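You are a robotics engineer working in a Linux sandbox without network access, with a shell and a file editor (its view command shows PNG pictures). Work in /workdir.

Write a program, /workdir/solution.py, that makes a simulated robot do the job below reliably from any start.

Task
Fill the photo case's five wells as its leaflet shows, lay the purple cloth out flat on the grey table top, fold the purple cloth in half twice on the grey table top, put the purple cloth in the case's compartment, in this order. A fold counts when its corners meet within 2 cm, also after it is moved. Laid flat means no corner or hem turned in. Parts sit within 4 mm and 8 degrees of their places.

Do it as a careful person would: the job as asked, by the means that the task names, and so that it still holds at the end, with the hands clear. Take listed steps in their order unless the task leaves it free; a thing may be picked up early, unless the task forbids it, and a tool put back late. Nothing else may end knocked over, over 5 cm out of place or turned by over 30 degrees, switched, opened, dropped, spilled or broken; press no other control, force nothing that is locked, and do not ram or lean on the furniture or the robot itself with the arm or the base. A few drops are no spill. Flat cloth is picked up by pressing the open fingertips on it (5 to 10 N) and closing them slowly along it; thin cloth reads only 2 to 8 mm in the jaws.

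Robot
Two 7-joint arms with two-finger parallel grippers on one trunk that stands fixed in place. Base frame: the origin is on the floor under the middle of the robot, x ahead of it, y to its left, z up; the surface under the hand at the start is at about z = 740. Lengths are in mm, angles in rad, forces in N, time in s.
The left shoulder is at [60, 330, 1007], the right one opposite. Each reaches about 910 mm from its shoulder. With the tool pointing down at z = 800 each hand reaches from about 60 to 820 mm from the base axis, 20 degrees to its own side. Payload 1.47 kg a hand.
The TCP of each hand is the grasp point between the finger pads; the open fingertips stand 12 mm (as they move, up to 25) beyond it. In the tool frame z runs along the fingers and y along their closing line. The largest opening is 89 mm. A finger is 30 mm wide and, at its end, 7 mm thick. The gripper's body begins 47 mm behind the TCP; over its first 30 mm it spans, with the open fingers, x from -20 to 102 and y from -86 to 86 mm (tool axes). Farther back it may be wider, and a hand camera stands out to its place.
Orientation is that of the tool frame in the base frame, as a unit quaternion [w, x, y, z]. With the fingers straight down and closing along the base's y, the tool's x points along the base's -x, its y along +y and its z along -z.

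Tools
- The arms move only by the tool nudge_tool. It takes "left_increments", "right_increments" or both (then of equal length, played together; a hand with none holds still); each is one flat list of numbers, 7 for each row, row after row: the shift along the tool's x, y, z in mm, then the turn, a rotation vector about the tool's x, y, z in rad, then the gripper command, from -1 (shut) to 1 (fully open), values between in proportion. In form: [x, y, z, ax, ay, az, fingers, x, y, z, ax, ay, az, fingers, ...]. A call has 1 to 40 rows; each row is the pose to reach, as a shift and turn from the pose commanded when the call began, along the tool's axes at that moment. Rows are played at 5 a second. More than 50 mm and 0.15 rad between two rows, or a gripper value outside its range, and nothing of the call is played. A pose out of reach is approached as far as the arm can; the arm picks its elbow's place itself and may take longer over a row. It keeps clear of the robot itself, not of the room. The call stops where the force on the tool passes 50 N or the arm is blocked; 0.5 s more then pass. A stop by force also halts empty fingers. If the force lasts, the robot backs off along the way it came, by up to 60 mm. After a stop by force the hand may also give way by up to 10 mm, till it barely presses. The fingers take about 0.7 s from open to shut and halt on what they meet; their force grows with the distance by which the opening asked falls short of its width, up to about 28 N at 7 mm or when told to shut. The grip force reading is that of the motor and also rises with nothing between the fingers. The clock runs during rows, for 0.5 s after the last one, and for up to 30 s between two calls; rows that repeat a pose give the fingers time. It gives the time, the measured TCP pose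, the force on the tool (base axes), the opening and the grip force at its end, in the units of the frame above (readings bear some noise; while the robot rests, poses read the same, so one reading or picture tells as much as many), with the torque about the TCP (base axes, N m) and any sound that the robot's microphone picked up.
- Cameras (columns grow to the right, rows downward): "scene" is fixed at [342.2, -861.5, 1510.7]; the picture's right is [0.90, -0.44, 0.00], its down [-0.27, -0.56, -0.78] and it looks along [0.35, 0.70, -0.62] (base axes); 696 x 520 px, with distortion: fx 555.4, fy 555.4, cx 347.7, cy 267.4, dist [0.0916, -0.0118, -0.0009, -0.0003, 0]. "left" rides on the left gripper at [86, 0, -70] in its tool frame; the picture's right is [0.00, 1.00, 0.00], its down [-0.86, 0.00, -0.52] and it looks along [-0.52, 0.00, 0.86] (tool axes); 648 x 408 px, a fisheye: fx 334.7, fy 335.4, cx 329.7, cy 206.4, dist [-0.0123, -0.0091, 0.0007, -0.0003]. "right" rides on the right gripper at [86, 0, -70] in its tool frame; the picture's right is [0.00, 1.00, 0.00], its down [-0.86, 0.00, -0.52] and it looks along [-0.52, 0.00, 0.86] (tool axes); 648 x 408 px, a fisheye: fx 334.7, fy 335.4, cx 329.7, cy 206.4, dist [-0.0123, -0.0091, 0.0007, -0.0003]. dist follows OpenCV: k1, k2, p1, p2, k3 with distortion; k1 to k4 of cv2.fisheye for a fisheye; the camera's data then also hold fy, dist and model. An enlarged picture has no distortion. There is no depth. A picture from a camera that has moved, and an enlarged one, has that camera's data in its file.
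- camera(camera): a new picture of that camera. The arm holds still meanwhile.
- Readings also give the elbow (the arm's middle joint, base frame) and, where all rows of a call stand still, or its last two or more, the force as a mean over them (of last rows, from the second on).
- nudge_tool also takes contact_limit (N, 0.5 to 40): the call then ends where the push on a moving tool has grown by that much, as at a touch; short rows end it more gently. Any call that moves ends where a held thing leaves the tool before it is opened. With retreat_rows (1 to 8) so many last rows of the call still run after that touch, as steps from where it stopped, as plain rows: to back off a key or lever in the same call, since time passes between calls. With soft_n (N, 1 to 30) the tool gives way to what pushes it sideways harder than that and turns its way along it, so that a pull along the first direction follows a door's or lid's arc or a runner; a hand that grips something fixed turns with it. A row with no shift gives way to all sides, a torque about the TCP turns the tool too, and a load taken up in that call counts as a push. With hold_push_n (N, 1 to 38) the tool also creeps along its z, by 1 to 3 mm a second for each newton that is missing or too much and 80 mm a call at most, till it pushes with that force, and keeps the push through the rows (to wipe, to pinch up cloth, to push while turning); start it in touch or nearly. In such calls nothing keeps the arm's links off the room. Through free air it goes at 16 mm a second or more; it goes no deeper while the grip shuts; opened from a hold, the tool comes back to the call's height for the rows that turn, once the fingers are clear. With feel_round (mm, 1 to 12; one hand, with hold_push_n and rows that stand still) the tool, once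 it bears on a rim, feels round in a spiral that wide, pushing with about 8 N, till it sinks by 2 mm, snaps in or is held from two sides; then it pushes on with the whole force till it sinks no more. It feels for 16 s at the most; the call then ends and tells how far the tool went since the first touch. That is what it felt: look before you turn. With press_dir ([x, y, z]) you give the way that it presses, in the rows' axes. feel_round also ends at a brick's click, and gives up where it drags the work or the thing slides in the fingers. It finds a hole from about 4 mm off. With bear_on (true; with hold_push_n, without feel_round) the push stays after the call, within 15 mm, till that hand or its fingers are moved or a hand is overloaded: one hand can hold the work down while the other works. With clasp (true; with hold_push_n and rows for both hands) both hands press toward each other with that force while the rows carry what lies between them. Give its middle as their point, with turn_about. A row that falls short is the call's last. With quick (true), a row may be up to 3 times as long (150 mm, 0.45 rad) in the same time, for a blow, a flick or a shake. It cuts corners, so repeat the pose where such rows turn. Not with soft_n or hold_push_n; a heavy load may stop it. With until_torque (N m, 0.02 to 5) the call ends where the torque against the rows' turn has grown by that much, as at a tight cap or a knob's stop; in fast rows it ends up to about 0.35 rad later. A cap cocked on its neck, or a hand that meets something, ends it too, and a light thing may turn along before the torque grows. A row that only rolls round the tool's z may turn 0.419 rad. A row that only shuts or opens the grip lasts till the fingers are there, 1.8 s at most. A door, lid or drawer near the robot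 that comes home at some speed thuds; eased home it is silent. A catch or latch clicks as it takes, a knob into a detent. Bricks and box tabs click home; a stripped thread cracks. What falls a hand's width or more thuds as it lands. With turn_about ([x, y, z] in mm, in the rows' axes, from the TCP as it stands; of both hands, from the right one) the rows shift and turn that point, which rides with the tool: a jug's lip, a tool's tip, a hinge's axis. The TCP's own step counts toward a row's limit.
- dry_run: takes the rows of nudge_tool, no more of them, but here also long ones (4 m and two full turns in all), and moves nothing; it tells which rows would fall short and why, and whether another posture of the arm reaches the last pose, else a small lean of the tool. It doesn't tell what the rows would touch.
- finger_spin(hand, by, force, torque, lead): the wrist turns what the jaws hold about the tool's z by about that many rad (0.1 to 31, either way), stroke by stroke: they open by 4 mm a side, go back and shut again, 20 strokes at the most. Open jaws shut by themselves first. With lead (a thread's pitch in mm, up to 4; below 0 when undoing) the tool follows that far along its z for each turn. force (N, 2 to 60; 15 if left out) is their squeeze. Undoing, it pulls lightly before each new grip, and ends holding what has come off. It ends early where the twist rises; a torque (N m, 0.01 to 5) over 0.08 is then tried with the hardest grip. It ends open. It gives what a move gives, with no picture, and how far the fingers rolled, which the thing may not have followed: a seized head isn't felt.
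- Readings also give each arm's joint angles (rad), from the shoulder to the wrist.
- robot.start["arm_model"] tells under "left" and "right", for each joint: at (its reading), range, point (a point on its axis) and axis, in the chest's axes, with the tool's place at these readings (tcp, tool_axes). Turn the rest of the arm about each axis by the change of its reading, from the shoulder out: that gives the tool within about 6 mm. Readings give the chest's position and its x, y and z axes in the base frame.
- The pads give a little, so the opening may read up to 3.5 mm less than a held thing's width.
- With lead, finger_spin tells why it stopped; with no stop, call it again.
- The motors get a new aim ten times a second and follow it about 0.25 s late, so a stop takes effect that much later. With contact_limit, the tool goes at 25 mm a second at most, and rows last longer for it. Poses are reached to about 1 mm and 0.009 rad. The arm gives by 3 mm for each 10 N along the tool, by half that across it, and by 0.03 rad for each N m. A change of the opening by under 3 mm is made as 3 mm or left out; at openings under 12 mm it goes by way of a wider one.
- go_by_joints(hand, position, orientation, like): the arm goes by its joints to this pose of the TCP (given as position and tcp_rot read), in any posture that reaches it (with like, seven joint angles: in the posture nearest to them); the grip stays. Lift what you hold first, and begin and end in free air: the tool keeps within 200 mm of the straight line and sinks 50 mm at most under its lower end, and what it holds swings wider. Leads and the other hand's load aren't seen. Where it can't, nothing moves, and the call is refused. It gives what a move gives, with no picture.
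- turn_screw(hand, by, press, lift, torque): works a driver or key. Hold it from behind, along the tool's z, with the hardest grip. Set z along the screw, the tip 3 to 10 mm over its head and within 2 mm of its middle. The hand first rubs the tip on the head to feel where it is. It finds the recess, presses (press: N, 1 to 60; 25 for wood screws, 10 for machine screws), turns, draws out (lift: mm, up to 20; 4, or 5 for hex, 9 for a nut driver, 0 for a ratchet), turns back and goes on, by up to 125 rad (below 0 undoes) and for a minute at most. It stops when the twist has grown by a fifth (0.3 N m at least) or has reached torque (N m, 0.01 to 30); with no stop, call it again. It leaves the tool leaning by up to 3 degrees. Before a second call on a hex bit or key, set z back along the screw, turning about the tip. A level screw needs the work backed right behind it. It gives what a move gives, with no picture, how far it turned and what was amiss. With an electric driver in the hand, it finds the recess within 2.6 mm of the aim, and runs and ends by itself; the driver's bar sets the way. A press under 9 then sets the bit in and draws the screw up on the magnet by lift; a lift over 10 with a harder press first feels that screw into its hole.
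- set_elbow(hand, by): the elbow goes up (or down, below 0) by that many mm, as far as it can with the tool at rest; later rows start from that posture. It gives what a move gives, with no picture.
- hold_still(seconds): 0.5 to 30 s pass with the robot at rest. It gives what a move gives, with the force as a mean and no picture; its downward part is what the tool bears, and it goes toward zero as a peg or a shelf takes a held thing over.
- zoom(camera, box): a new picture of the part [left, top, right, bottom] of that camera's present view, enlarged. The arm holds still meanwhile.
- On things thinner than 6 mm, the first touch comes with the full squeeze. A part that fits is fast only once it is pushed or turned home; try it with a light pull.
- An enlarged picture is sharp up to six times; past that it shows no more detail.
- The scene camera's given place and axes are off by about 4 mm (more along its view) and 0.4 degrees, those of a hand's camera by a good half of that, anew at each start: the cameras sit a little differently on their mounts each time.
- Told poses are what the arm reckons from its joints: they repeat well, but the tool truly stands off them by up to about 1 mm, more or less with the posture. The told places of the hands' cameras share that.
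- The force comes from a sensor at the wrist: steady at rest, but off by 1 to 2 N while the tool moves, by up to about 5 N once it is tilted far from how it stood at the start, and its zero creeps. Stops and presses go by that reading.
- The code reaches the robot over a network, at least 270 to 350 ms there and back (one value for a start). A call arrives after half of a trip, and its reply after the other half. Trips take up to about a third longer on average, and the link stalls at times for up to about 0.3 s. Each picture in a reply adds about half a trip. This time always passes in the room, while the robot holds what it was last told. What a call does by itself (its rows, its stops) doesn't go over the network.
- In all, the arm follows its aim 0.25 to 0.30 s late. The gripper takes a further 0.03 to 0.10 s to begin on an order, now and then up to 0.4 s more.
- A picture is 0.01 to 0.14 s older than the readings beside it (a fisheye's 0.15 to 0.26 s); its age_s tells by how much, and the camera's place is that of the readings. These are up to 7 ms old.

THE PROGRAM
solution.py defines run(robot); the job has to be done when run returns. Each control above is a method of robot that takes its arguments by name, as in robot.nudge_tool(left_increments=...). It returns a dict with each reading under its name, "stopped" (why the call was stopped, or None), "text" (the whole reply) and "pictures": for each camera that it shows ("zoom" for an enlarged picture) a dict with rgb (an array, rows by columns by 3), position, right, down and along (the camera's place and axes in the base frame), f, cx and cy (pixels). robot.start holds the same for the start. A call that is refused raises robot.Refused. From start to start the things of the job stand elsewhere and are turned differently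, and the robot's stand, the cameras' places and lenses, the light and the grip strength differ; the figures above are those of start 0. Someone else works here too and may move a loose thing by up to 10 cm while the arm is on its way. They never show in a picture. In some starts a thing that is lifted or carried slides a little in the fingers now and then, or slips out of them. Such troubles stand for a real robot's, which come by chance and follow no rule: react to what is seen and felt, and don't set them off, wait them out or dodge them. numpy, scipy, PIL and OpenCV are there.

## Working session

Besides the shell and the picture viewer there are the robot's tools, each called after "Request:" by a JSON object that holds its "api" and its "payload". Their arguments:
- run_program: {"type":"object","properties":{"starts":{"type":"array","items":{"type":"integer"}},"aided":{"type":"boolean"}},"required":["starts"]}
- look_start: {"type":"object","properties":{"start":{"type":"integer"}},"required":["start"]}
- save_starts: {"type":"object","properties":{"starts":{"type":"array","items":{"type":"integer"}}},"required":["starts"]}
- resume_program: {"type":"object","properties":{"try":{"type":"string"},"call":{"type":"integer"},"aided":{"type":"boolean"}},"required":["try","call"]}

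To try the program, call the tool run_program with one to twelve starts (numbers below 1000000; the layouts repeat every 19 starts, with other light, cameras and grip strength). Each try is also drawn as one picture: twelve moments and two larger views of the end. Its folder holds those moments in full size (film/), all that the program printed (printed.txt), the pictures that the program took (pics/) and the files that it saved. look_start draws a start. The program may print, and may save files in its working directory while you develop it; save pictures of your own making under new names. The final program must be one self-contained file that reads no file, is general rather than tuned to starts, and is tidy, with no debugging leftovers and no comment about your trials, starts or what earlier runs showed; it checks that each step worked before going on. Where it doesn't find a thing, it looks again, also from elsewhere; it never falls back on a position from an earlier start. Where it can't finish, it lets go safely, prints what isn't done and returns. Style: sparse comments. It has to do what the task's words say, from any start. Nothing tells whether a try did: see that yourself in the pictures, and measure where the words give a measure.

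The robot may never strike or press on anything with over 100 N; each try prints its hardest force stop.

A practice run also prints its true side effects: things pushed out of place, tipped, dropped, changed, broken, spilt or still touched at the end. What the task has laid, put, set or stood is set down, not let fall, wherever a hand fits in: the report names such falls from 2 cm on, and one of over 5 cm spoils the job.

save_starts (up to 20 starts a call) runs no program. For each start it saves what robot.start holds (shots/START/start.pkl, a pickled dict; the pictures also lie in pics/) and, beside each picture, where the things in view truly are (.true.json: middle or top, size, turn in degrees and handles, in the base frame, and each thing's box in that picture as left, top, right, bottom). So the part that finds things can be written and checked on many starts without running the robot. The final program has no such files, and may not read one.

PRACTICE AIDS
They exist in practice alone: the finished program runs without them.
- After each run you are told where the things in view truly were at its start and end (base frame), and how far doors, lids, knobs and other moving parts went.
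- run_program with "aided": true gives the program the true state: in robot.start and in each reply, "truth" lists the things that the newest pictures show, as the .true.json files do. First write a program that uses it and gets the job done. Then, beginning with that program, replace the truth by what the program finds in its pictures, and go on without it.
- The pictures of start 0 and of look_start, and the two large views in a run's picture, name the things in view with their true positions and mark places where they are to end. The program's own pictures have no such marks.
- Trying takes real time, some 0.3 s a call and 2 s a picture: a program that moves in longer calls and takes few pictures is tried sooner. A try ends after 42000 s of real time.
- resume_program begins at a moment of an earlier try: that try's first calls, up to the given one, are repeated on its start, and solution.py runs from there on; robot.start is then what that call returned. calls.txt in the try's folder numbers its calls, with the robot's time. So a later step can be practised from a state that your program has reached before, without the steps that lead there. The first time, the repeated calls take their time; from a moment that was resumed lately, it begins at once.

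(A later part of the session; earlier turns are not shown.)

```bash
cd /workdir && cat src/base.py src/motion.py
```

```text
from contextlib import suppress
from functools import cache, cached_property
from itertools import islice, permutations, product

import cv2
import numpy as np
from scipy import ndimage
from scipy.interpolate import BPoly
from scipy.spatial import ConvexHull
from scipy.spatial.transform import Rotation

TABLE_Z = 740.0
UP = np.array([0.0, 0.0, 1.0])
MAX_OPENING = 89.0
CAMERA_IN_TOOL = np.array([86.0, 0.0, -70.0])
CAMERA_PITCH = 31.1
GRIPPER_BODY = np.array([[[-24, -52, -90], [24, 52, -47]], [[-58, -20, -123], [-24, 20, -85]],
                         [[-37, -52, -160], [37, 52, -90]], [[-45, -55, -270], [45, 55, -160]],
                         [[74, -14, -101], [110, 14, -68]]], float)


class GiveUp(Exception):
    """A step cannot be finished."""


# ---------------------------------------------------------------- geometry

def norm(v):
    return float(np.linalg.norm(v))


def unit(v):
    v = np.asarray(v, float)
    return v / np.maximum(np.linalg.norm(v, axis=-1, keepdims=True), 1e-9)


def dot(a, b):
    return (a * b).sum(-1)


def ramp(value, zero, one):
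    return np.clip((value - zero) / (one - zero), 0, 1)


def at(xy, z):
    xy = np.asarray(xy, float)[..., :2]
    return np.concatenate([xy, np.broadcast_to(z, xy.shape[:-1])[..., None]], -1)


def heading(degrees):
    a = np.radians(degrees)
    return np.stack([np.cos(a), np.sin(a)], -1)


def bearing(v):
    return float(np.degrees(np.arctan2(v[1], v[0])))


def wrap(degrees):
    return (degrees + 180.0) % 360.0 - 180.0


def left_of(v):
    return np.array([-v[1], v[0]])


def turn(axis, degrees):
    return Rotation.from_rotvec(unit(axis) * np.radians(degrees)).as_matrix()


def angle_between(a, b):
    return float(np.degrees(np.arccos(np.clip(unit(a) @ unit(b), -1, 1))))


def lattice(low, high, step):
    """Points of a grid, x along its columns."""
    return np.dstack(np.meshgrid(np.arange(low[0], high[0], step), np.arange(low[1], high[1], step))).astype(float)


def tool_axes(yaw, pitch=0.0, roll=0.0):
    """Fingers down, the camera facing `yaw`; pitch swings the fingertips toward that heading."""
    return turn(UP, yaw) @ np.diag([-1.0, 1.0, -1.0]) @ turn([0, 1, 0], -pitch) @ turn([0, 0, 1], roll)


def tip_length(opening):
    """How far the fingertips stand beyond the TCP; the linkage pushes them out as it shuts."""
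    return np.sqrt(55.0 ** 2 - (opening / 2 - 8) ** 2) - 29.5


def upper_side(rot):
    """The way from the lower finger to the upper one; nil if they stand about level."""
    return np.sign(rot[2, 1]) * (abs(rot[2, 1]) > 0.25) * rot[:, 1]


def finger_blocks(opening):
    """Pads and links as (low corner, high corner) in the tool's axes."""
    blocks = np.array([[[-15.5, 0, -41], [15.5, 7, 0]], [[-8, 7, -41], [8, 14, -12]],
                       [[-15, 0, -65], [15, 21, -41]], [[-8, 15, -100], [8, 50, -60]]]) + [0, opening / 2, tip_length(opening)]
    return [*blocks, *np.sort(blocks * [1, -1, 1], axis=1)]


def skin(blocks, step):
    """Points over the faces of blocks."""
    points = []
    for low, high in blocks:
        grid = np.stack(np.meshgrid(*[np.linspace(a, b, int(np.ceil((b - a) / step)) + 1) for a, b in zip(low, high)]), -1)
        points.append(grid[((grid == low) | (grid == high)).any(-1)])
    return np.vstack(points)


@cache
def gripper_points(opening):
    return np.vstack([skin(finger_blocks(opening), 11), skin(GRIPPER_BODY, 24)])


class Prism:
    """The convex hull of some points on the table, up to a height."""

    def __init__(self, points, top):
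        self.sides, self.top = ConvexHull(points).equations, top

    def gap(self, points):
        return (np.asarray(points, float)[..., :2] @ self.sides[:, :2].T + self.sides[:, 2]).max(-1)

    def distance(self, points):
        side, above = self.gap(points), points[..., 2] - self.top
        return np.hypot(np.maximum(side, 0), np.maximum(above, 0)) + np.minimum(np.maximum(side, above), 0)


class Box(Prism):
    """An upright box standing on the table; `yaw` is the heading of its length."""

    def __init__(self, centre, yaw, length, width, top=TABLE_Z):
        self.centre, self.yaw, self.top = np.array(centre[:2], float), yaw, top
        self.half = np.array([length, width]) / 2
        self.axes = np.array([heading(yaw), heading(yaw + 90)])

    def point(self, local):
        return self.centre + np.asarray(local, float) @ self.axes

    def local(self, points):
        return (np.asarray(points, float)[..., :2] - self.centre) @ self.axes.T

    def corners(self):
        return self.point(self.half * [[1, 1], [-1, 1], [-1, -1], [1, -1]])

    def outline(self, per_side=16):
        corners, steps = self.corners(), np.arange(per_side)[:, None, None] / per_side
        return (corners + steps * (np.roll(corners, -1, 0) - corners)).reshape(-1, 2)

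    def gap(self, points):
        """Distance from the footprint, negative inside it."""
        over = np.abs(self.local(points)) - self.half
        return np.linalg.norm(np.maximum(over, 0), axis=-1) + np.minimum(over.max(-1), 0)


# ---------------------------------------------------------------- cameras

class View:
    """A picture with its camera model."""

    def __init__(self, picture, tool=None, mount=None, cast=(0, 0, 0)):
        self.rgb = np.ascontiguousarray(picture["rgb"], np.uint8)
        self.size = np.array(self.rgb.shape[1::-1])
        self.cast = cast
        self.told_origin = np.array(picture["position"], float)
        axes = np.array([picture["right"], picture["down"], picture["along"]], float).T
        u, _, vt = np.linalg.svd(axes)
        self.told_axes = u @ vt
        self.focal = np.array([picture["f"], picture.get("fy", picture["f"])], float)
        self.centre = np.array([picture["cx"], picture["cy"]], float)
        self.model = picture.get("model")
        self.dist = np.array(picture.get("dist", np.zeros(5)), float)
        self.tool = tool
        self.remount(mount)

    def remount(self, mount):
        self.origin, self.axes = self.told_origin, self.told_axes
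        if mount is not None and self.tool is not None:
            tool_rot = self.tool[1]
            self.origin = self.told_origin + tool_rot @ mount[:3]
            self.axes = Rotation.from_rotvec(tool_rot @ mount[3:] / 1000).as_matrix() @ self.told_axes

    @cached_property
    def raw_tone(self):
        red, green, blue = cv2.split(np.log((cv2.GaussianBlur(self.rgb.astype(np.float32), (0, 0), 0.8) + 8) / 160))
        tone = cv2.merge([red - green, green - blue, (red + green + blue) / 3])
        for block in [*finger_blocks(self.tool[2]), GRIPPER_BODY[0]] if self.tool else []:
            points = self.tool[0] + skin([block + [[-1], [1]]], 15) @ self.tool[1].T
            hull = cv2.convexHull(np.int32(np.clip(self.project(points), -9999, 9999)))
            cv2.fillConvexPoly(tone, hull, (np.nan,) * 3)
        return tone

    def tone_at(self, pixels):
        """Logs of red over green, green over blue and brightness; NaN outside the picture and on the gripper."""
        flat = np.asarray(pixels, np.float32).reshape(-1, 2)
        rows = np.zeros((len(flat) // 1024 + 1, 1024, 2), np.float32)
        rows.reshape(-1, 2)[:len(flat)] = np.clip(flat, -9, 9999)
        tone = cv2.remap(self.raw_tone, rows, None, cv2.INTER_LINEAR, borderValue=(np.nan,) * 3)
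        return tone.reshape(-1, 3)[:len(flat)].reshape(np.shape(pixels)[:-1] + (3,)) - np.float32(self.cast)

    def tone(self, points):
        return self.tone_at(self.project(points))

    def _spread(self, theta):
        k, t2 = self.dist, theta * theta
        return 1 + t2 * (k[0] + t2 * (k[1] + t2 * (k[2] + t2 * k[3])))

    def _distort(self, xy):
        k1, k2, p1, p2, k3 = self.dist
        x, y = xy[..., 0], xy[..., 1]
        r2 = np.minimum(x * x + y * y, 1.5)
        gain = 1 + r2 * (k1 + r2 * (k2 + r2 * k3))
        return np.stack([x * gain + 2 * p1 * x * y + p2 * (r2 + 2 * x * x),
                         y * gain + p1 * (r2 + 2 * y * y) + 2 * p2 * x * y], -1)

    def project(self, points):
        local = (np.asarray(points, float) - self.origin) @ self.axes
        if self.model == "fisheye":
            radius = np.maximum(np.hypot(local[..., 0], local[..., 1]), 1e-9)
            theta = np.minimum(np.arctan2(radius, local[..., 2]), 1.6)
            xy = local[..., :2] * (theta * self._spread(theta) / radius)[..., None]
        else:
            xy = local[..., :2] / np.maximum(local[..., 2:], 1e-3)
            if self.model is not None:
                xy = self._distort(xy)
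        return xy * self.focal + self.centre

    def rays(self, pixels):
        seen = (np.asarray(pixels, float) - self.centre) / self.focal
        if self.model == "fisheye":
            radius = np.maximum(np.linalg.norm(seen, axis=-1, keepdims=True), 1e-9)
            theta = radius
            for _ in range(8):
                theta = radius / self._spread(theta)
            local = np.concatenate([seen / radius * np.sin(theta), np.cos(theta)], -1)
        else:
            xy = seen
            if self.model is not None:
                for _ in range(8):
                    xy = xy + seen - self._distort(xy)
            local = np.concatenate([xy, np.ones_like(xy[..., :1])], -1)
        world = local @ self.axes.T
        return world / np.linalg.norm(world, axis=-1, keepdims=True)

    def on_plane(self, pixels, z):
        ray = self.rays(pixels)
        return self.origin + ray * (z - self.origin[2]) / np.minimum(ray[..., 2:], -1e-3)


def largest_blob(mask):
    labels, count = ndimage.label(mask)
    return labels == 1 + np.argmax(np.bincount(labels.ravel())[1:]) if count else mask > 0


def disc(radius):
    return cv2.getStructuringElement(cv2.MORPH_ELLIPSE, (2 * radius + 1, 2 * radius + 1))


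# ---------------------------------------------------------------- motion

UPPER_ARM, FOREARM, WRIST = (52.5, 293.0), (77.5, 342.5), (76.0, 246.0)
TOOL_BALLS = np.array([[0, 0, 5, 18], [0, 35, -55, 30], [0, -35, -55, 30], [0, 25, -120, 42], [0, -25, -120, 42], [-35, 0, -104, 22],
                       [92, 0, -85, 24], [55, 0, -95, 22], [0, 0, -180, 55], [0, 0, -240, 55]], float)


class Posture:
    """An arm with its elbow straight up, for one pose of the tool or a stack of them."""

    def __init__(self, hand, position, rot):
        self.shoulder, self.position, self.rot = hand.shoulder, np.asarray(position, float), rot
        upper, fore, along = np.hypot(*UPPER_ARM), np.hypot(*FOREARM), rot[..., 2]
        back = self.position - WRIST[1] * along - hand.shoulder
        hinge = unit(np.cross(UP, back))
        for _ in range(6):
            self.wrist = back + WRIST[0] * unit(np.cross(hinge, along))
            out, length = unit(at(self.wrist, 0)), np.linalg.norm(self.wrist, axis=-1)
            slope = np.arccos(self.wrist[..., 2] / length)
            lift, drop = (np.arccos(np.clip((a * a + length ** 2 - b * b) / (2 * a * length), -1, 1))
                          for a, b in ((upper, fore), (fore, upper)))
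            tilt = slope + drop + np.arctan2(*FOREARM)
            self.forearm = at(out * np.sin(tilt)[..., None], np.cos(tilt))
            before, hinge = hinge, unit(np.cross(self.forearm, along))
        self.elbow = upper * at(out * np.sin(slope - lift)[..., None], np.cos(slope - lift))
        level, lean = np.cross(UP, out), slope - lift - np.arctan2(*UPPER_ARM)
        twist = np.arctan2(dot(np.cross(level, hinge), self.forearm), dot(level, hinge))
        bend = np.arccos(np.clip(dot(self.forearm, along), -1, 1))
        self.roll = np.arctan2(-dot(hinge, rot[..., 0]), -dot(hinge, rot[..., 1]))
        self.joints = np.stack([hand.sense * np.arctan2(out[..., 1], out[..., 0]), lean, 0 * lean, tilt - lean,
                                hand.sense * twist, bend, hand.sense * self.roll], -1)
        # Radians to spare before a joint's end or a singularity.
        self.ease = np.min([2.9 - np.abs(self.roll), bend - 0.2, 2.45 - bend, 1.9 - np.abs(twist),
                            tilt - lean - 0.75, 3.12 - tilt + lean, 100 * dot(before, hinge) - 99], axis=0)

    @cached_property
    def balls(self):
        """Rows of centre and radius that cover the arm: the gripper first, the upper arm last."""
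        arm = [(self.wrist - reach * self.forearm, 60) for reach in range(0, 301, 60)]
        arm += [(self.elbow * share, 75) for share in (1, 0.66, 0.33, 0)]
        return np.vstack([np.c_[self.position + TOOL_BALLS[:, :3] @ self.rot.T, TOOL_BALLS[:, 3]],
                          [np.r_[self.shoulder + centre, radius] for centre, radius in arm]])


def ball_gap(first, second):
    return float((np.linalg.norm(first[:, None, :3] - second[:, :3], axis=2) - first[:, 3:] - second[:, 3]).min())


class Hand:
    def __init__(self, side, start):
        self.side = side
        model = start["arm_model"][side]
        self.shoulder, self.sense = np.add(model["point"][0], start["chest position"]), np.sign(model["axis"][0][2])
        self.mount, self.cast = np.zeros(6), np.zeros(3)
        self.lens = start["pictures"][side]
        self.read(start)
        self.opening = self.width

    def read(self, reply):
        w, x, y, z = reply[self.side + "_tcp_rot"]
        self.rot = Rotation.from_quat([x, y, z, w]).as_matrix()
        self.pos = np.array(reply[self.side + "_position"], float)
        self.force = np.array(reply[self.side + "_ft_force"], float)
        self.width = float(reply[self.side + "_width"])
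        self.elbow = np.array(reply[self.side + "_elbow"], float) - self.shoulder
        self.joints = np.array(reply[self.side + "_joint angles"], float)
        self.roll = self.sense * self.joints[6]

    def reaches(self, position, rot, spare=0.0):
        return Posture(self, position, rot).ease > spare

    def viewpoint(self):
        """The camera as it stands now, for aiming; it holds no present picture."""
        axes = self.rot @ turn([0, 1, 0], -CAMERA_PITCH)
        return View(dict(self.lens, position=self.pos + self.rot @ CAMERA_IN_TOOL,
                         right=axes[:, 1], down=-axes[:, 0], along=axes[:, 2]))

    def view(self, picture):
        return View(picture, (self.pos, self.rot, self.width), self.mount, self.cast)

    def yaw(self):
        return bearing(self.rot[:, 1]) - 90

    def twist(self, pose=None):
        """The yaw of a pose or of the present one, counted from the arm's own bearing and kept off the wrist's stop."""
        position, rot, *_ = pose or (self.pos, self.rot)
        return np.clip((bearing(rot[:, 1]) - 90 - bearing(position - self.shoulder)) % 360, 60, 300)

    def fingertips(self):
        return self.pos + tip_length(20) * self.rot[:, 2]

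    def rest(self, pose=None):
        return self.shoulder + [310, 100 * np.sign(self.shoulder[1]), 25], tool_axes(self.twist(pose)), None

    def vantage(self, target, distance, yaw, pitch=0, off=22):
        """A pose near that yaw in which the camera sees the target, `off` degrees from the fingers' line."""
        axis = at(left_of(self.shoulder - target), 0)
        ways = product((0, 15, -15, 30, -30, 45), range(-180, 180, 20))
        for lean, swerve in sorted(ways, key=lambda way: 3 * abs(way[0]) + abs(way[1])):
            rot = turn(axis, lean) @ tool_axes(yaw + swerve, pitch)
            posture = Posture(self, target - rot @ (CAMERA_IN_TOOL + distance * turn([0, 1, 0], -off)[:, 2]), rot)
            if posture.ease > 0 and norm(posture.wrist[:2]) > 190:
                return posture.position, rot
        raise GiveUp(f"the {self.side} hand cannot get a view of {np.round(target)}")

    def turn_between(self, roll_now, rot_from, position, rot_to):
        """Split a turn into a swing of the tool's z and the roll that stays off the wrist's stop."""
        axis = np.cross(rot_from[:, 2], rot_to[:, 2])
        swing = unit(axis) * np.arctan2(norm(axis), rot_from[:, 2] @ rot_to[:, 2])
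        swung = Rotation.from_rotvec(swing).as_matrix() @ rot_from
        roll = np.arctan2(rot_to[:, 0] @ swung[:, 1], rot_to[:, 0] @ swung[:, 0])
        if abs(roll) > 0.15:
            roll += 2 * np.pi * np.round((Posture(self, position, rot_to).roll - roll_now - roll) / (2 * np.pi))
        return swing, roll, roll_now + roll


class Robot:
    """Moves and pictures in the base frame."""

    def __init__(self, api):
        self.api = api
        self.left, self.right = self.hands = Hand("left", api.start), Hand("right", api.start)

    def note(self, reply):
        self.left.read(reply)
        self.right.read(reply)
        return reply

    def play(self, tracks, **options):
        """Play rows of (position, axes, opening) per hand; False if a call was cut short."""
        count = len(next(iter(tracks.values())))
        first = 0
        while first < count:
            rows, last = {hand: [] for hand in tracks}, first
            while last < min(count, first + 40):
                steps = {hand: np.r_[hand.rot.T @ (track[last][0] - hand.pos),
                                     Rotation.from_matrix(hand.rot.T @ track[last][1]).as_rotvec(),
                                     np.clip(2 * track[last][2] / MAX_OPENING - 1, -1, 1)]
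                         for hand, track in tracks.items()}
                if max(norm(step[3:6]) for step in steps.values()) > 2.9:
                    break
                for hand, step in steps.items():
                    rows[hand] += np.round(step, 5).tolist()
                    hand.opening = tracks[hand][last][2]
                last += 1
            reply = self.note(self.api.nudge_tool(**{hand.side + "_increments": rows[hand] for hand in rows}, **options))
            if reply["stopped"] or any(norm(hand.pos - track[last - 1][0]) > 16 for hand, track in tracks.items()):
                return False
            first = last
        return True

    def rows(self, paths, speed=240.0, spin=0.72):
        """Rows that take hands together through waypoints (position, axes, opening); None keeps a value."""
        tracks = {hand: [] for hand in paths}
        state = {hand: (hand.pos, hand.rot, hand.opening, hand.roll) for hand in paths}
        for index in range(len(next(iter(paths.values())))):
            legs, count = {}, 1
            for hand, path in paths.items():
                pos, rot, opening, wrist = state[hand]
                goal = [old if new is None else new for old, new in zip(state[hand], path[index])]
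                shift = np.asarray(goal[0], float) - pos
                swing, roll, wrist = hand.turn_between(wrist, rot, pos + shift, goal[1])
                legs[hand] = (pos, shift, rot, swing, roll, opening, goal[2] - opening)
                state[hand] = (pos + shift, goal[1], goal[2], wrist)
                count = max(count, int(np.ceil(5 * max(norm(shift) / speed, np.hypot(norm(swing), roll) / spin))))
            for hand, (pos, shift, rot, swing, roll, opening, spread) in legs.items():
                for s in np.arange(1, count + 1) / count:
                    axes = Rotation.from_rotvec(swing * s).as_matrix() @ rot @ turn(UP, np.degrees(roll * s))
                    tracks[hand].append((pos + shift * s, axes, opening + spread * s))
        return tracks

    def follow(self, paths, speed=240.0, settle=1, **options):
        return self.play({hand: track + track[-1:] * settle for hand, track in self.rows(paths, speed).items()}, **options)

    def rearrange(self, goals, again=True):
        """Take hands to their goals and an idle one to rest, in the order that keeps the arms apart."""
        def nearest(paths):
            balls = [[Posture(hand, *row[:2]).balls for row in track] for hand, track in self.rows(paths).items()]
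            return round(min(30, *map(ball_gap, *balls)) / 3)

        stay, goals = (None, None, None), {hand: goals.get(hand) or hand.rest() for hand in self.hands}
        orders = [{hand: [goals[hand]] for hand in self.hands}]
        orders += [{first: [goals[first], stay], second: [stay, goals[second]]} for first, second in (self.hands, self.hands[::-1])]
        orders += [{hand: [hand.rest(), hand.rest(goals[hand]), *path] for hand, path in order.items()} for order in orders]
        if self.follow(max(orders, key=nearest)):
            return True
        say("  REARRANGE FAILED")
        for hand in 2 * self.hands:
            if again and norm(hand.pos - hand.rest()[0]) > 20:
                self.move(hand, at(hand.pos, max(hand.pos[2], TABLE_Z + 180)))
                self.swing_to(hand, *hand.rest()[:2])
        return again and self.rearrange(goals, False)

    def move(self, hand, position=None, rot=None, opening=None, **options):
        return self.follow({hand: [(position, rot, opening)]}, **options)

    def travel(self, hand, position, rot, opening=None, floor=TABLE_Z + 130):
        """Go there by way of a height at which the hand clears what is on the table."""
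        path = [(at(hand.pos, floor), None, None)] if hand.pos[2] < floor - 1 else []
        if position[2] < floor:
            path.append((at(position, floor), rot, opening))
        return self.follow({hand: path + [(position, rot, opening)]})

    def swing_to(self, hand, position, rot):
        """Go by the joints to that pose with the elbow up, if there is a way."""
        x, y, z, w = Rotation.from_matrix(rot).as_quat()
        with suppress(self.api.Refused):
            self.note(self.api.go_by_joints(hand=hand.side, position=position.tolist(), orientation=[w, x, y, z],
                                            like=Posture(hand, position, rot).joints.tolist()))

    def untangle(self, hand):
        """In free air, bring an elbow that has drifted round back to the top."""
        upright = Posture(hand, hand.pos, hand.rot)
        with suppress(self.api.Refused):
            if norm(hand.elbow - upright.elbow) > 80:
                self.note(self.api.set_elbow(hand=hand.side, by=float(max(upright.elbow[2] - hand.elbow[2], 10))))
        if norm(hand.elbow - upright.elbow) > 110 or abs(hand.joints[2]) > 1.0:
            self.swing_to(hand, upright.position, upright.rot)

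    def grip(self, hands, opening, rows=1, settle=1, **options):
        """Open or shut; of jaws held aslant the lower finger stays in its place."""
        tracks = {}
        for hand in hands:
            widths = np.interp(range(1, rows + settle + 1), (0, rows), (hand.opening, opening))
            tracks[hand] = [(hand.pos + upper_side(hand.rot) * (max(width, 4) - max(hand.opening, 4)) / 2, hand.rot, width)
                            for width in widths]
        return self.play(tracks, **options)

    def look(self, hand, bare=False):
        """A wide picture; unless bare, the gripper is masked in it."""
        picture = self.api.camera(camera=hand.side)["pictures"][hand.side]
        return View(picture, cast=hand.cast) if bare else hand.view(picture)

    def zoom(self, hand, centre, radius):
        """An enlarged picture of the ball of that radius round `centre`."""
        aim = hand.viewpoint()
        pixels, size = aim.project(centre + radius * heading(np.arange(0, 360, 45)) @ aim.axes[:, :2].T), aim.size
        low = np.clip(pixels.min(0), 0, size - 40)
        box = np.r_[low, np.clip(pixels.max(0), low + 39, size - 1)]
        picture = self.api.zoom(camera=hand.side, box=np.round(box).tolist())["pictures"]["zoom"]
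        return hand.view(picture)
```

```bash
cd /workdir && cat src/room.py; cat dev.py v/x_flip.py v/x_bite.py fake.py
```

```text
# ---------------------------------------------------------------- what stands where

WELL_PLAY = 1.0


class Room:
    def __init__(self, robot):
        self.robot = robot
        self.table = self.case = self.board = self.leaflet = self.heap = None
        self.cloth = self.overview = None
        self.wells, self.parts = {}, {}
        self.sightings, self.false_leads = [], []

    def survey(self):
        robot, left, right = self.robot, self.robot.left, self.robot.right
        for x, y in ((480, -230), (420, -160), (550, -300)):
            robot.follow({left: [(*left.vantage(at([x, y + 490], TABLE_Z), 590, 90, -18), MAX_OPENING)],
                          right: [(*right.vantage(at([x, y], TABLE_Z), 590, 270, -26, 26), MAX_OPENING)]})
            views = [robot.look(left), robot.look(right)]
            for hand, view in zip((left, right), views):
                hand.cast = view.cast = colour_cast(view)
            self.table = find_table(*views)
            if self.take_in(views) and self.heap:
                return
        raise GiveUp("the case or the cloth was not found")

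    def take_in(self, views):
        case, heap = find_case(views[-1], self.table), find_heap(views, self.table)
        if heap is not None:
            self.cloth, self.heap = heap.mean(0), Prism(heap, TABLE_Z + 55)
        if case is not None:
            self.case, self.board, self.overview = case, find_board(views[-1], self.table), views[-1]
            known = [thing for thing in (self.case, self.board, self.heap) if thing]
            self.leaflet = find_leaflet(views[-1], self.table, known) or self.leaflet
            say("  room", self.table.centre, case.centre, case.yaw, self.cloth)
        return case is not None

    def look_for_case(self):
        robot, hand = self.robot, self.robot.right
        for yaw in (270, 180, 90):
            target = at(np.minimum(self.case.centre, [550, -180]), TABLE_Z)
            robot.travel(hand, *hand.vantage(target, 560, yaw, -24, 24))
            if self.take_in([robot.look(hand)]):
                return
        raise GiveUp("the case was not found")

    def check_case(self, view):
        """Look for the case anew unless the picture shows it where it was."""
        case = find_case(view, self.table)
        if case is None or np.abs(case.corners() - self.case.corners()).max() > 15:
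            self.robot.rearrange({})
            self.look_for_case()

    def compartment(self):
        return Box(self.case.point(COMPARTMENT_AT), self.case.yaw, *COMPARTMENT_SIZE)

    def foam(self):
        return Box(self.case.point(FOAM_AT), self.case.yaw, *FOAM_SIZE)

    def well_view(self, yaw, distance=290, along=0):
        hand, target = self.robot.right, at(self.case.point(np.add(FOAM_AT, [0, along])), CASE_TOP)
        yaw += bearing(target - hand.shoulder)
        self.robot.travel(hand, *hand.vantage(target, distance, yaw, -12 if distance > 250 else 0, 20))
        return self.robot.zoom(hand, target, 0.42 * distance)

    def measure_wells(self, first_yaw):
        """Find the wells, give each its part by width, and learn how the right camera sits."""
        kinds = sorted(KINDS, key=lambda kind: -kind.radius)
        views = [self.well_view(first_yaw)]
        wells = find_wells(views[0], self.foam())
        if wells is None or np.abs(wells[:, 2] - [kind.radius + WELL_PLAY for kind in kinds]).max() > 2:
            return False
        wells[:, 2] = [kind.radius + WELL_PLAY for kind in kinds]
        views += [self.well_view(*pose) for pose in ((-70, 180, -50), (-160,), (-250,), (-250, 180, 50))]
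        mount, places, seen = calibrate(views, wells)
        say("  calibrated", mount, seen * 100)
        if seen > 0.8:
            self.robot.right.mount = mount
            self.overview.remount(mount)
            self.case = find_case(self.overview, self.table) or self.case
            self.wells = dict(zip(kinds, self.case.local(places)))
        return seen > 0.8

    def well(self, kind):
        return self.case.point(self.wells[kind])

    def ground(self, xy):
        if self.case.gap(xy) < 0:
            return CASE_FLOOR if self.compartment().gap(xy) < 0 else CASE_TOP
        return BOARD_TOP if self.board and self.board.gap(xy) < 0 else TABLE_Z

    def look_for_parts(self, kinds, attempt):
        """Note roughly where those parts are; each attempt looks from another place."""
        robot, hand = self.robot, self.robot.right
        corner = self.table.centre - self.table.half
        shift, yaw = (((240, 220), 270), ((240, 260), 180), ((200, 180), 90), ((300, 420), 270))[attempt % 4]
        robot.travel(hand, *hand.vantage(at(corner + shift, TABLE_Z), 480, yaw, -15, 20), MAX_OPENING)
        robot.untangle(hand)
        view = robot.look(hand)
        self.parts = {kind: part for kind, part in self.parts.items() if kind not in kinds}

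        def allowed(grid):
            free = (self.table.gap(grid) < (15 if attempt < 2 else 90)) & (grid[..., 0] < corner[0] + 450)
            free &= np.linalg.norm(grid - hand.shoulder[:2], axis=-1) < 730
            if self.leaflet:
                free &= self.leaflet.gap(grid) > 20
            return free & (self.case.gap(grid) > 0) if attempt == 0 else free

        self.sightings = [part for part in spot_parts(view, kinds, allowed, self.ground) if part.score > 0.12]
        self.parts.update({kind: leads[0] for kind in kinds if (leads := self.leads(kind))})
        for kind in kinds: say("  spotted", kind.name, [(p.centre[:2].round().tolist(), round(p.score * 100)) for p in self.leads(kind)])  # dev

    def leads(self, kind):
        """The sightings of that kind, the most promising first."""
        def promise(part):
            def here(others):
                return [other for other in others if norm((other.centre - part.centre)[:2]) < 24]

            rival = any(other.score > part.score for other in here(self.sightings))
            refuted = sum(other.kind is kind for other in here(self.false_leads))
            return part.score - 0.15 * rival - 0.25 * refuted - 0.3 * (self.foam().gap(part.centre) < 10)

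        return sorted((part for part in self.sightings if part.kind is kind), key=promise, reverse=True)

    def furniture(self):
        return [thing for thing in (self.case, self.board, self.leaflet) if thing]

    def obstacles(self):
        case = self.case
        walls = [Box(case.point(middle), case.yaw, *size, CASE_TOP) for middle, size in CASE_BLOCKS]
        neighbour = Box(self.table.centre - [0, TABLE_SIZE[1] + 10], 0, *TABLE_SIZE, TABLE_Z + 70)
        stand = [Box(hand.shoulder, 0, 150, 150, hand.shoulder[2] + 80) for hand in self.robot.hands]
        return walls + self.furniture()[1:] + stand + [neighbour, Box([0, 0], 0, 380, 940, TABLE_Z + 20)]

    def clearance(self, hand, position, rot, opening, skip=None):
        """How far the gripper and the wrist stay from what stands on the table, and from its top but for the fingertips."""
        things = self.obstacles() + [part for kind, part in self.parts.items() if kind is not skip]
        local = gripper_points(round(opening))
        points = np.vstack([position + local @ rot.T, hand.shoulder + Posture(hand, position, rot).wrist])
        height = points[:, 2] - TABLE_Z + np.r_[np.where(local[:, 2] > -20, 12, 0), 0]
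        gaps = np.min([height] + [thing.distance(points) for thing in things], axis=0)
        return float(min(gaps[:-1].min(), gaps[-1] - 75))
"""helpers for experiments"""
import sys,time,pickle,os,json
for _f in open('/workdir/src/ORDER').read().split(): exec(compile(open(f'/workdir/src/{_f}.py').read(),_f+'.py','exec'))
class Spy:
    """logs calls; keeps the truth if there is one"""
    def __init__(s,api):
        Spy.me=s; s._a=api; s.start=dict(api.start); s.Refused=api.Refused; s.n=0; s.truth={}; s.pics=[]; s.state=s.start
        s.no=int(os.getcwd().split('start')[-1]); s0=f'/workdir/v/start{s.no}.pkl'
        if s.start.get('t')==0: pickle.dump(s.start,open(s0,'wb'))
        else:
            s0=pickle.load(open(s0,'rb')); s.start['arm_model']=s0['arm_model']; s.start['pictures']=s0['pictures']
        s.log=open('log.txt','w',buffering=1); s._t(s.start); s.t0=time.time()
        if 'left_position' not in s.start: s.start.update({k:v for k,v in s.hold_still(seconds=0.5).items() if k!='pictures'})
    def _t(s,r):
        for t in r.get('truth') or []: s.truth[t['name']]=t
    def say(s,*a): print(*a,file=s.log)
    def __getattr__(s,name):
        def call(**kw):
            if time.time()-s.t0>getattr(Spy,'cap',9e9): Spy.cap=9e9; raise GiveUp('CAP')
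            t=time.time(); r=getattr(s._a,name)(**kw); s.n+=1; s._t(r)
            opts={k:(len(v)//7 if k.endswith('increments') else np.round(v).tolist() if k=='box' else v) for k,v in kw.items()}
            line=f"[{s.n}] {name} {opts} real={time.time()-t:.1f}/{time.time()-s.t0:.0f}".replace('_increments','').replace("'",'').replace('nudge_tool ','')
            if 'left_position' in r:
                s.state=r
                line+=f" t={r['t']}"
                for h in ('left','right'):
                    if h+'_increments' in kw or kw.get('hand')==h: line+=f" {h[0].upper()}{r[h+'_position']} F{r[h+'_ft_force']} w{r[h+'_width']} q{np.round(r[h+'_joint angles'],1).tolist()}".replace(', ',',')
                extra=[l for l in r['text'].split('\n') if not l.startswith(('left_','right_','t:','chest','left joints','right joints'))]
                if extra: line+=' !! '+str(extra)[:170]
            elif name=='dry_run': line+=r['text']
            for c,p in r.get('pictures',{}).items():
                side=kw.get('camera'); q=dict(p); q['rgb']=cv2.imencode('.png',p['rgb'])[1]
                q.update(n=s.n,side=side,truth=dict(s.truth),tool=[s.state.get(f'{side}_{k}') for k in ('position','tcp_rot','width')])
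                os.makedirs('pk',exist_ok=True); pickle.dump(q,open(f'pk/{s.n:03d}.pkl','wb'))
            s.say(line)
            return r
        return call
    def cloth(s):
        t=s.truth.get('purple cloth')
        if t: s.say('   true',np.int32(t['own_corners']).tolist(),t['lies_open'],t['top_z'],'d',[round(norm(np.subtract(t['own_corners'][i],t['own_corners'][j]))) for i,j in ((0,1),(1,2),(2,3),(3,0),(0,2),(1,3))]); return np.array(t['own_corners'])
def cam_pose(cam_at,yaw,pitch):
    R=tool_axes(yaw,pitch); return np.array(cam_at,float)-R@CAMERA_IN_TOOL,R
def load(f):
    q=pickle.load(open(f,'rb')); q['rgb']=cv2.imdecode(q['rgb'],1); tool=None
    if q['tool'][0] is not None:
        w,x,y,z=q['tool'][1]; tool=(np.array(q['tool'][0]),Rotation.from_quat([x,y,z,w]).as_matrix(),q['tool'][2])
    v=View(q,tool); v.truth=q['truth']; v.side=q['side']; v.n=q['n']; v.width=q['tool'][2]; return v

def say(*a): print(*[np.round(x,1).tolist() if isinstance(x,(np.ndarray,float)) else x for x in a],file=Spy.me.log if hasattr(Spy,'me') else sys.stdout)
class TrueRoom:
    def __init__(s,x):
        sys.path.insert(0,'/workdir'); T={}
        for c in ['scene','left','right']:
            for t in json.load(open(f'/workdir/shots/{x.no%19}/pics/000_{c}.true.json'))['things']: T[t['name']]=t
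        s.table=Box(T['grey table top']['top'],0,787,910); c=T['orange photo case']; s.case=Box(c['centre'],c['yaw']+90,336,216,766); s.cloth=np.array(T['purple cloth']['centre'][:2])
import glob
def views(d): return [load(f) for f in sorted(glob.glob(d+'/pk/*.pkl'))]

Spy.cap=70*60
def _work(self):
    x=Spy.me; f=self.folder; f.chance=np.random.default_rng(x.no)
    self.room.survey(); self.done=1; self.packer.make_room()
    s=f.survey()
    while 1:
        s=self.fold_and_stow(self.lay_flat(s))
        if self.done==5: say('SUCCESS')
        say('PHASE again'); f.draw_out(s); s=f.survey()
Job.work=_work
_survey0=Folder.survey
def _survey(self,z=TABLE_Z+2,yaw=180):
    s=_survey0(self,z,yaw); x=Spy.me; C=np.array(x.truth['purple cloth']['own_corners'])
    hand=self.robot.left if norm(self.robot.left.pos-s.view.tool[0])<1 else self.robot.right
    if z>TABLE_Z+3:
        done=[]
        for c in C:
            if all(norm(c-d)>60 for d in done): done.append(c); self.robot.zoom(hand,c,60)
    elif s.share>0.90 and yaw==180 and sys._getframe(1).f_code.co_name=='flatten':
        bad=[q for q in s.edges[:,0] if (c:=C[np.linalg.norm(C[:,:2]-q,axis=1).argmin()])[2]>745 or c[2]>742.5 and 12<norm(c[:2]-q)<45]
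        if bad:
            say('IRON',[q.round().tolist() for q in bad],s.depth(np.array(bad)))
            for q in bad: self.robot.zoom(hand,at(q,745),60)
            for q in bad: self.iron(s,q); x.cloth()
            s=_survey0(self,z,yaw)
    return s
Folder.survey=_survey
_pinch0=Folder.pinch
def _pinch(self,grasp,route,shape=None,double=False):
    if not double: self.trials=0; return _pinch0(self,grasp,route,shape)
    self.TENT=[(18,11),(24,11),(13,11),(18,16)][self.chance.integers(4)]; say('TENT',self.TENT)
    return _pinch0(self,grasp,route,shape,True)
Folder.pinch=_pinch

Spy.cap=68*60
VARS=dict(A=(48,16,13),B=(48,10,10),C=(43,0,10),D=(48,0,10))
def _bite(self,hand,opening):
    _,least,rise=VARS[self.var]; b=self.robot
    self.gather([hand],opening,least=least); w=hand.width; z=hand.pos[2]
    b.play({hand:[(hand.pos+rise*min(1,(k+1)/2)*UP,hand.rot,least if k<3 else 0) for k in range(7)]})
    say('  BITE',self.var,w,hand.width,hand.pos[2]-z)
Folder.bite=_bite
_pinch0=Folder.pinch
def _pinch(self,grasp,route,shape=None,double=False):
    global THIN_RIDGE
    if not double: return _pinch0(self,grasp,route,shape)
    THIN_RIDGE=0; b=self.robot
    if not _pinch0(self,grasp,route,shape,True): return False
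    h=grasp.hands[0]; b.zoom(h,h.fingertips()-18*UP,55); say('  PIC',Spy.me.n); Spy.me.cloth()
    if self.real and h.width>2.45: return True
    self.unpinch(grasp,route,False); return False
Folder.pinch=_pinch
def _work(self):
    x=Spy.me; f=self.folder; f.chance=np.random.default_rng(x.no)
    self.room.survey(); self.done=1; self.packer.make_room()
    s=f.survey(); k=x.no
    while 1:
        s=self.lay_flat(s); say('PHASE fold the cloth'); f.fold(s,True); s=f.survey(745)
        while f.is_strip(s):
            f.var='ABCD'[k%4]; k+=1; f.W2=VARS[f.var][0]; f.real=time.time()-x.t0>52*60
            say('PHASE fold the cloth again'); f.fold(s,False); s=f.survey(747)
            if s.share<0.33:
                f.is_packet(s); say('PHASE put'); f.stow(s); s=f.survey(754); say('SUCCESS',f.is_stowed(s)); return
            for _ in range(2):
                say('PHASE smooth'); ok=f.smooth_strip(s); s=f.survey(745)
                if not ok: say('NO SMOOTH')
                if not ok or f.is_strip(s): break
        say('PHASE again')
Job.work=_work
"""offline planner test with a fake robot and synthetic cloth"""
exec(open("/workdir/lay.py").read().split("if _"+"_name")[0])
import time
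class Poly:
    """a view that shows a purple polygon"""
    def __init__(s,pts): s.p=np.array(pts,float)
    def tone(s,P):
        inside=Prism(s.p,0).gap(P)<0
        return np.where(inside[...,None],[0.3,-0.5,-0.5],[0,0,0])
def setup(n):
    T=truth(n)
    class Api: start=pickle.load(open(f'/workdir/shots/{n}/start.pkl','rb'))
    b=Robot(Api); room=Room(b)
    room.table=Box(T['grey table top']['top'],0,797,920); c=T['orange photo case']
    room.case=Box(c['centre'],bearing(np.subtract(T["case's compartment"]['top'],c['centre'])),336,216,766)
    for k,t in T.items():
        if 'leaflet' in k: room.leaflet=Box(t['centre'],t['yaw'],*t['size'][:2],1010)
    for k,y in zip(KINDS,(-70,-35,0,35,70)): room.parts[k]=Part(k,at(room.case.point([-90,y]),752+k.height/2),UP)
    return b,room
class F(Folder):
    def pinch(s,grasp,route,shape=None,closing=0): s.got=(grasp,route); return False
    scoop=touch=pinch
def spy(f):
    old=f.planner.best_way
    def bw(*a,**k): f.way=old(*a,**k); return f.way
    f.planner.best_way=bw
def sil(box): return Silhouette(Poly(box.corners()),box.centre,742)
def heap(n):
    s=[s for s in pickle.load(open('v/set.pkl','rb')) if s['k']==0 and int(s['d'].split('start')[1])%19==n][-1]
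    v=load(f"{s['d']}/pk/{s['n']:03d}.pkl"); first=[load(g) for g in sorted(glob.glob(s['d']+'/pk/*.pkl'))[:2]]; v.cast=colour_cast([g for g in first if g.side==v.side][0])
    print('  true',s['C'][[1,0],:2].round().tolist()); return Silhouette(v,s['c'],742)
if __name__=='__main__':
  for n in map(int,sys.argv[1:]):
    b,room=setup(n); f=F(b,room); spy(f); print('== layout',n,'comp',room.compartment().centre.round(),round(room.case.yaw)); t=time.time()
    box=Box(truth(n)['purple cloth']['centre'],20,190,170)
    for i in range(2):
        if not f.spread(sil(box) if i else heap(n),0,False): print('NO SPREAD'); break
        box=Box(f.way[1]-150*heading(f.way[2]),f.way[2],340,340)
    for sg in (1,-1):
        if not f.square_up(Silhouette(Poly(box.corners()+sg*8*np.outer([1,1,-1,-1],box.axes[0])),box.centre,742)): print('NO SQUARE')
    if not f.fold(sil(box),True): print('NO FOLD1'); continue
    box=Box(f.way[1]-70*heading(f.way[2]),f.way[2],168,340)
    f.ahead=f.way[2]
    if not f.smooth_strip(sil(box)): print('NO SMOOTH')
    if not f.fold(sil(box),False): print('NO FOLD2'); continue
    box=Box(f.way[1]-70*heading(f.way[2]),f.way[2],165,168); f.ahead=f.way[2]
    b.rearrange=lambda g:0; room.look_for_case=lambda:0
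    if not f.stow(sil(box)): print('NO STOW')
    print('  %.1fs'%(time.time()-t))
```

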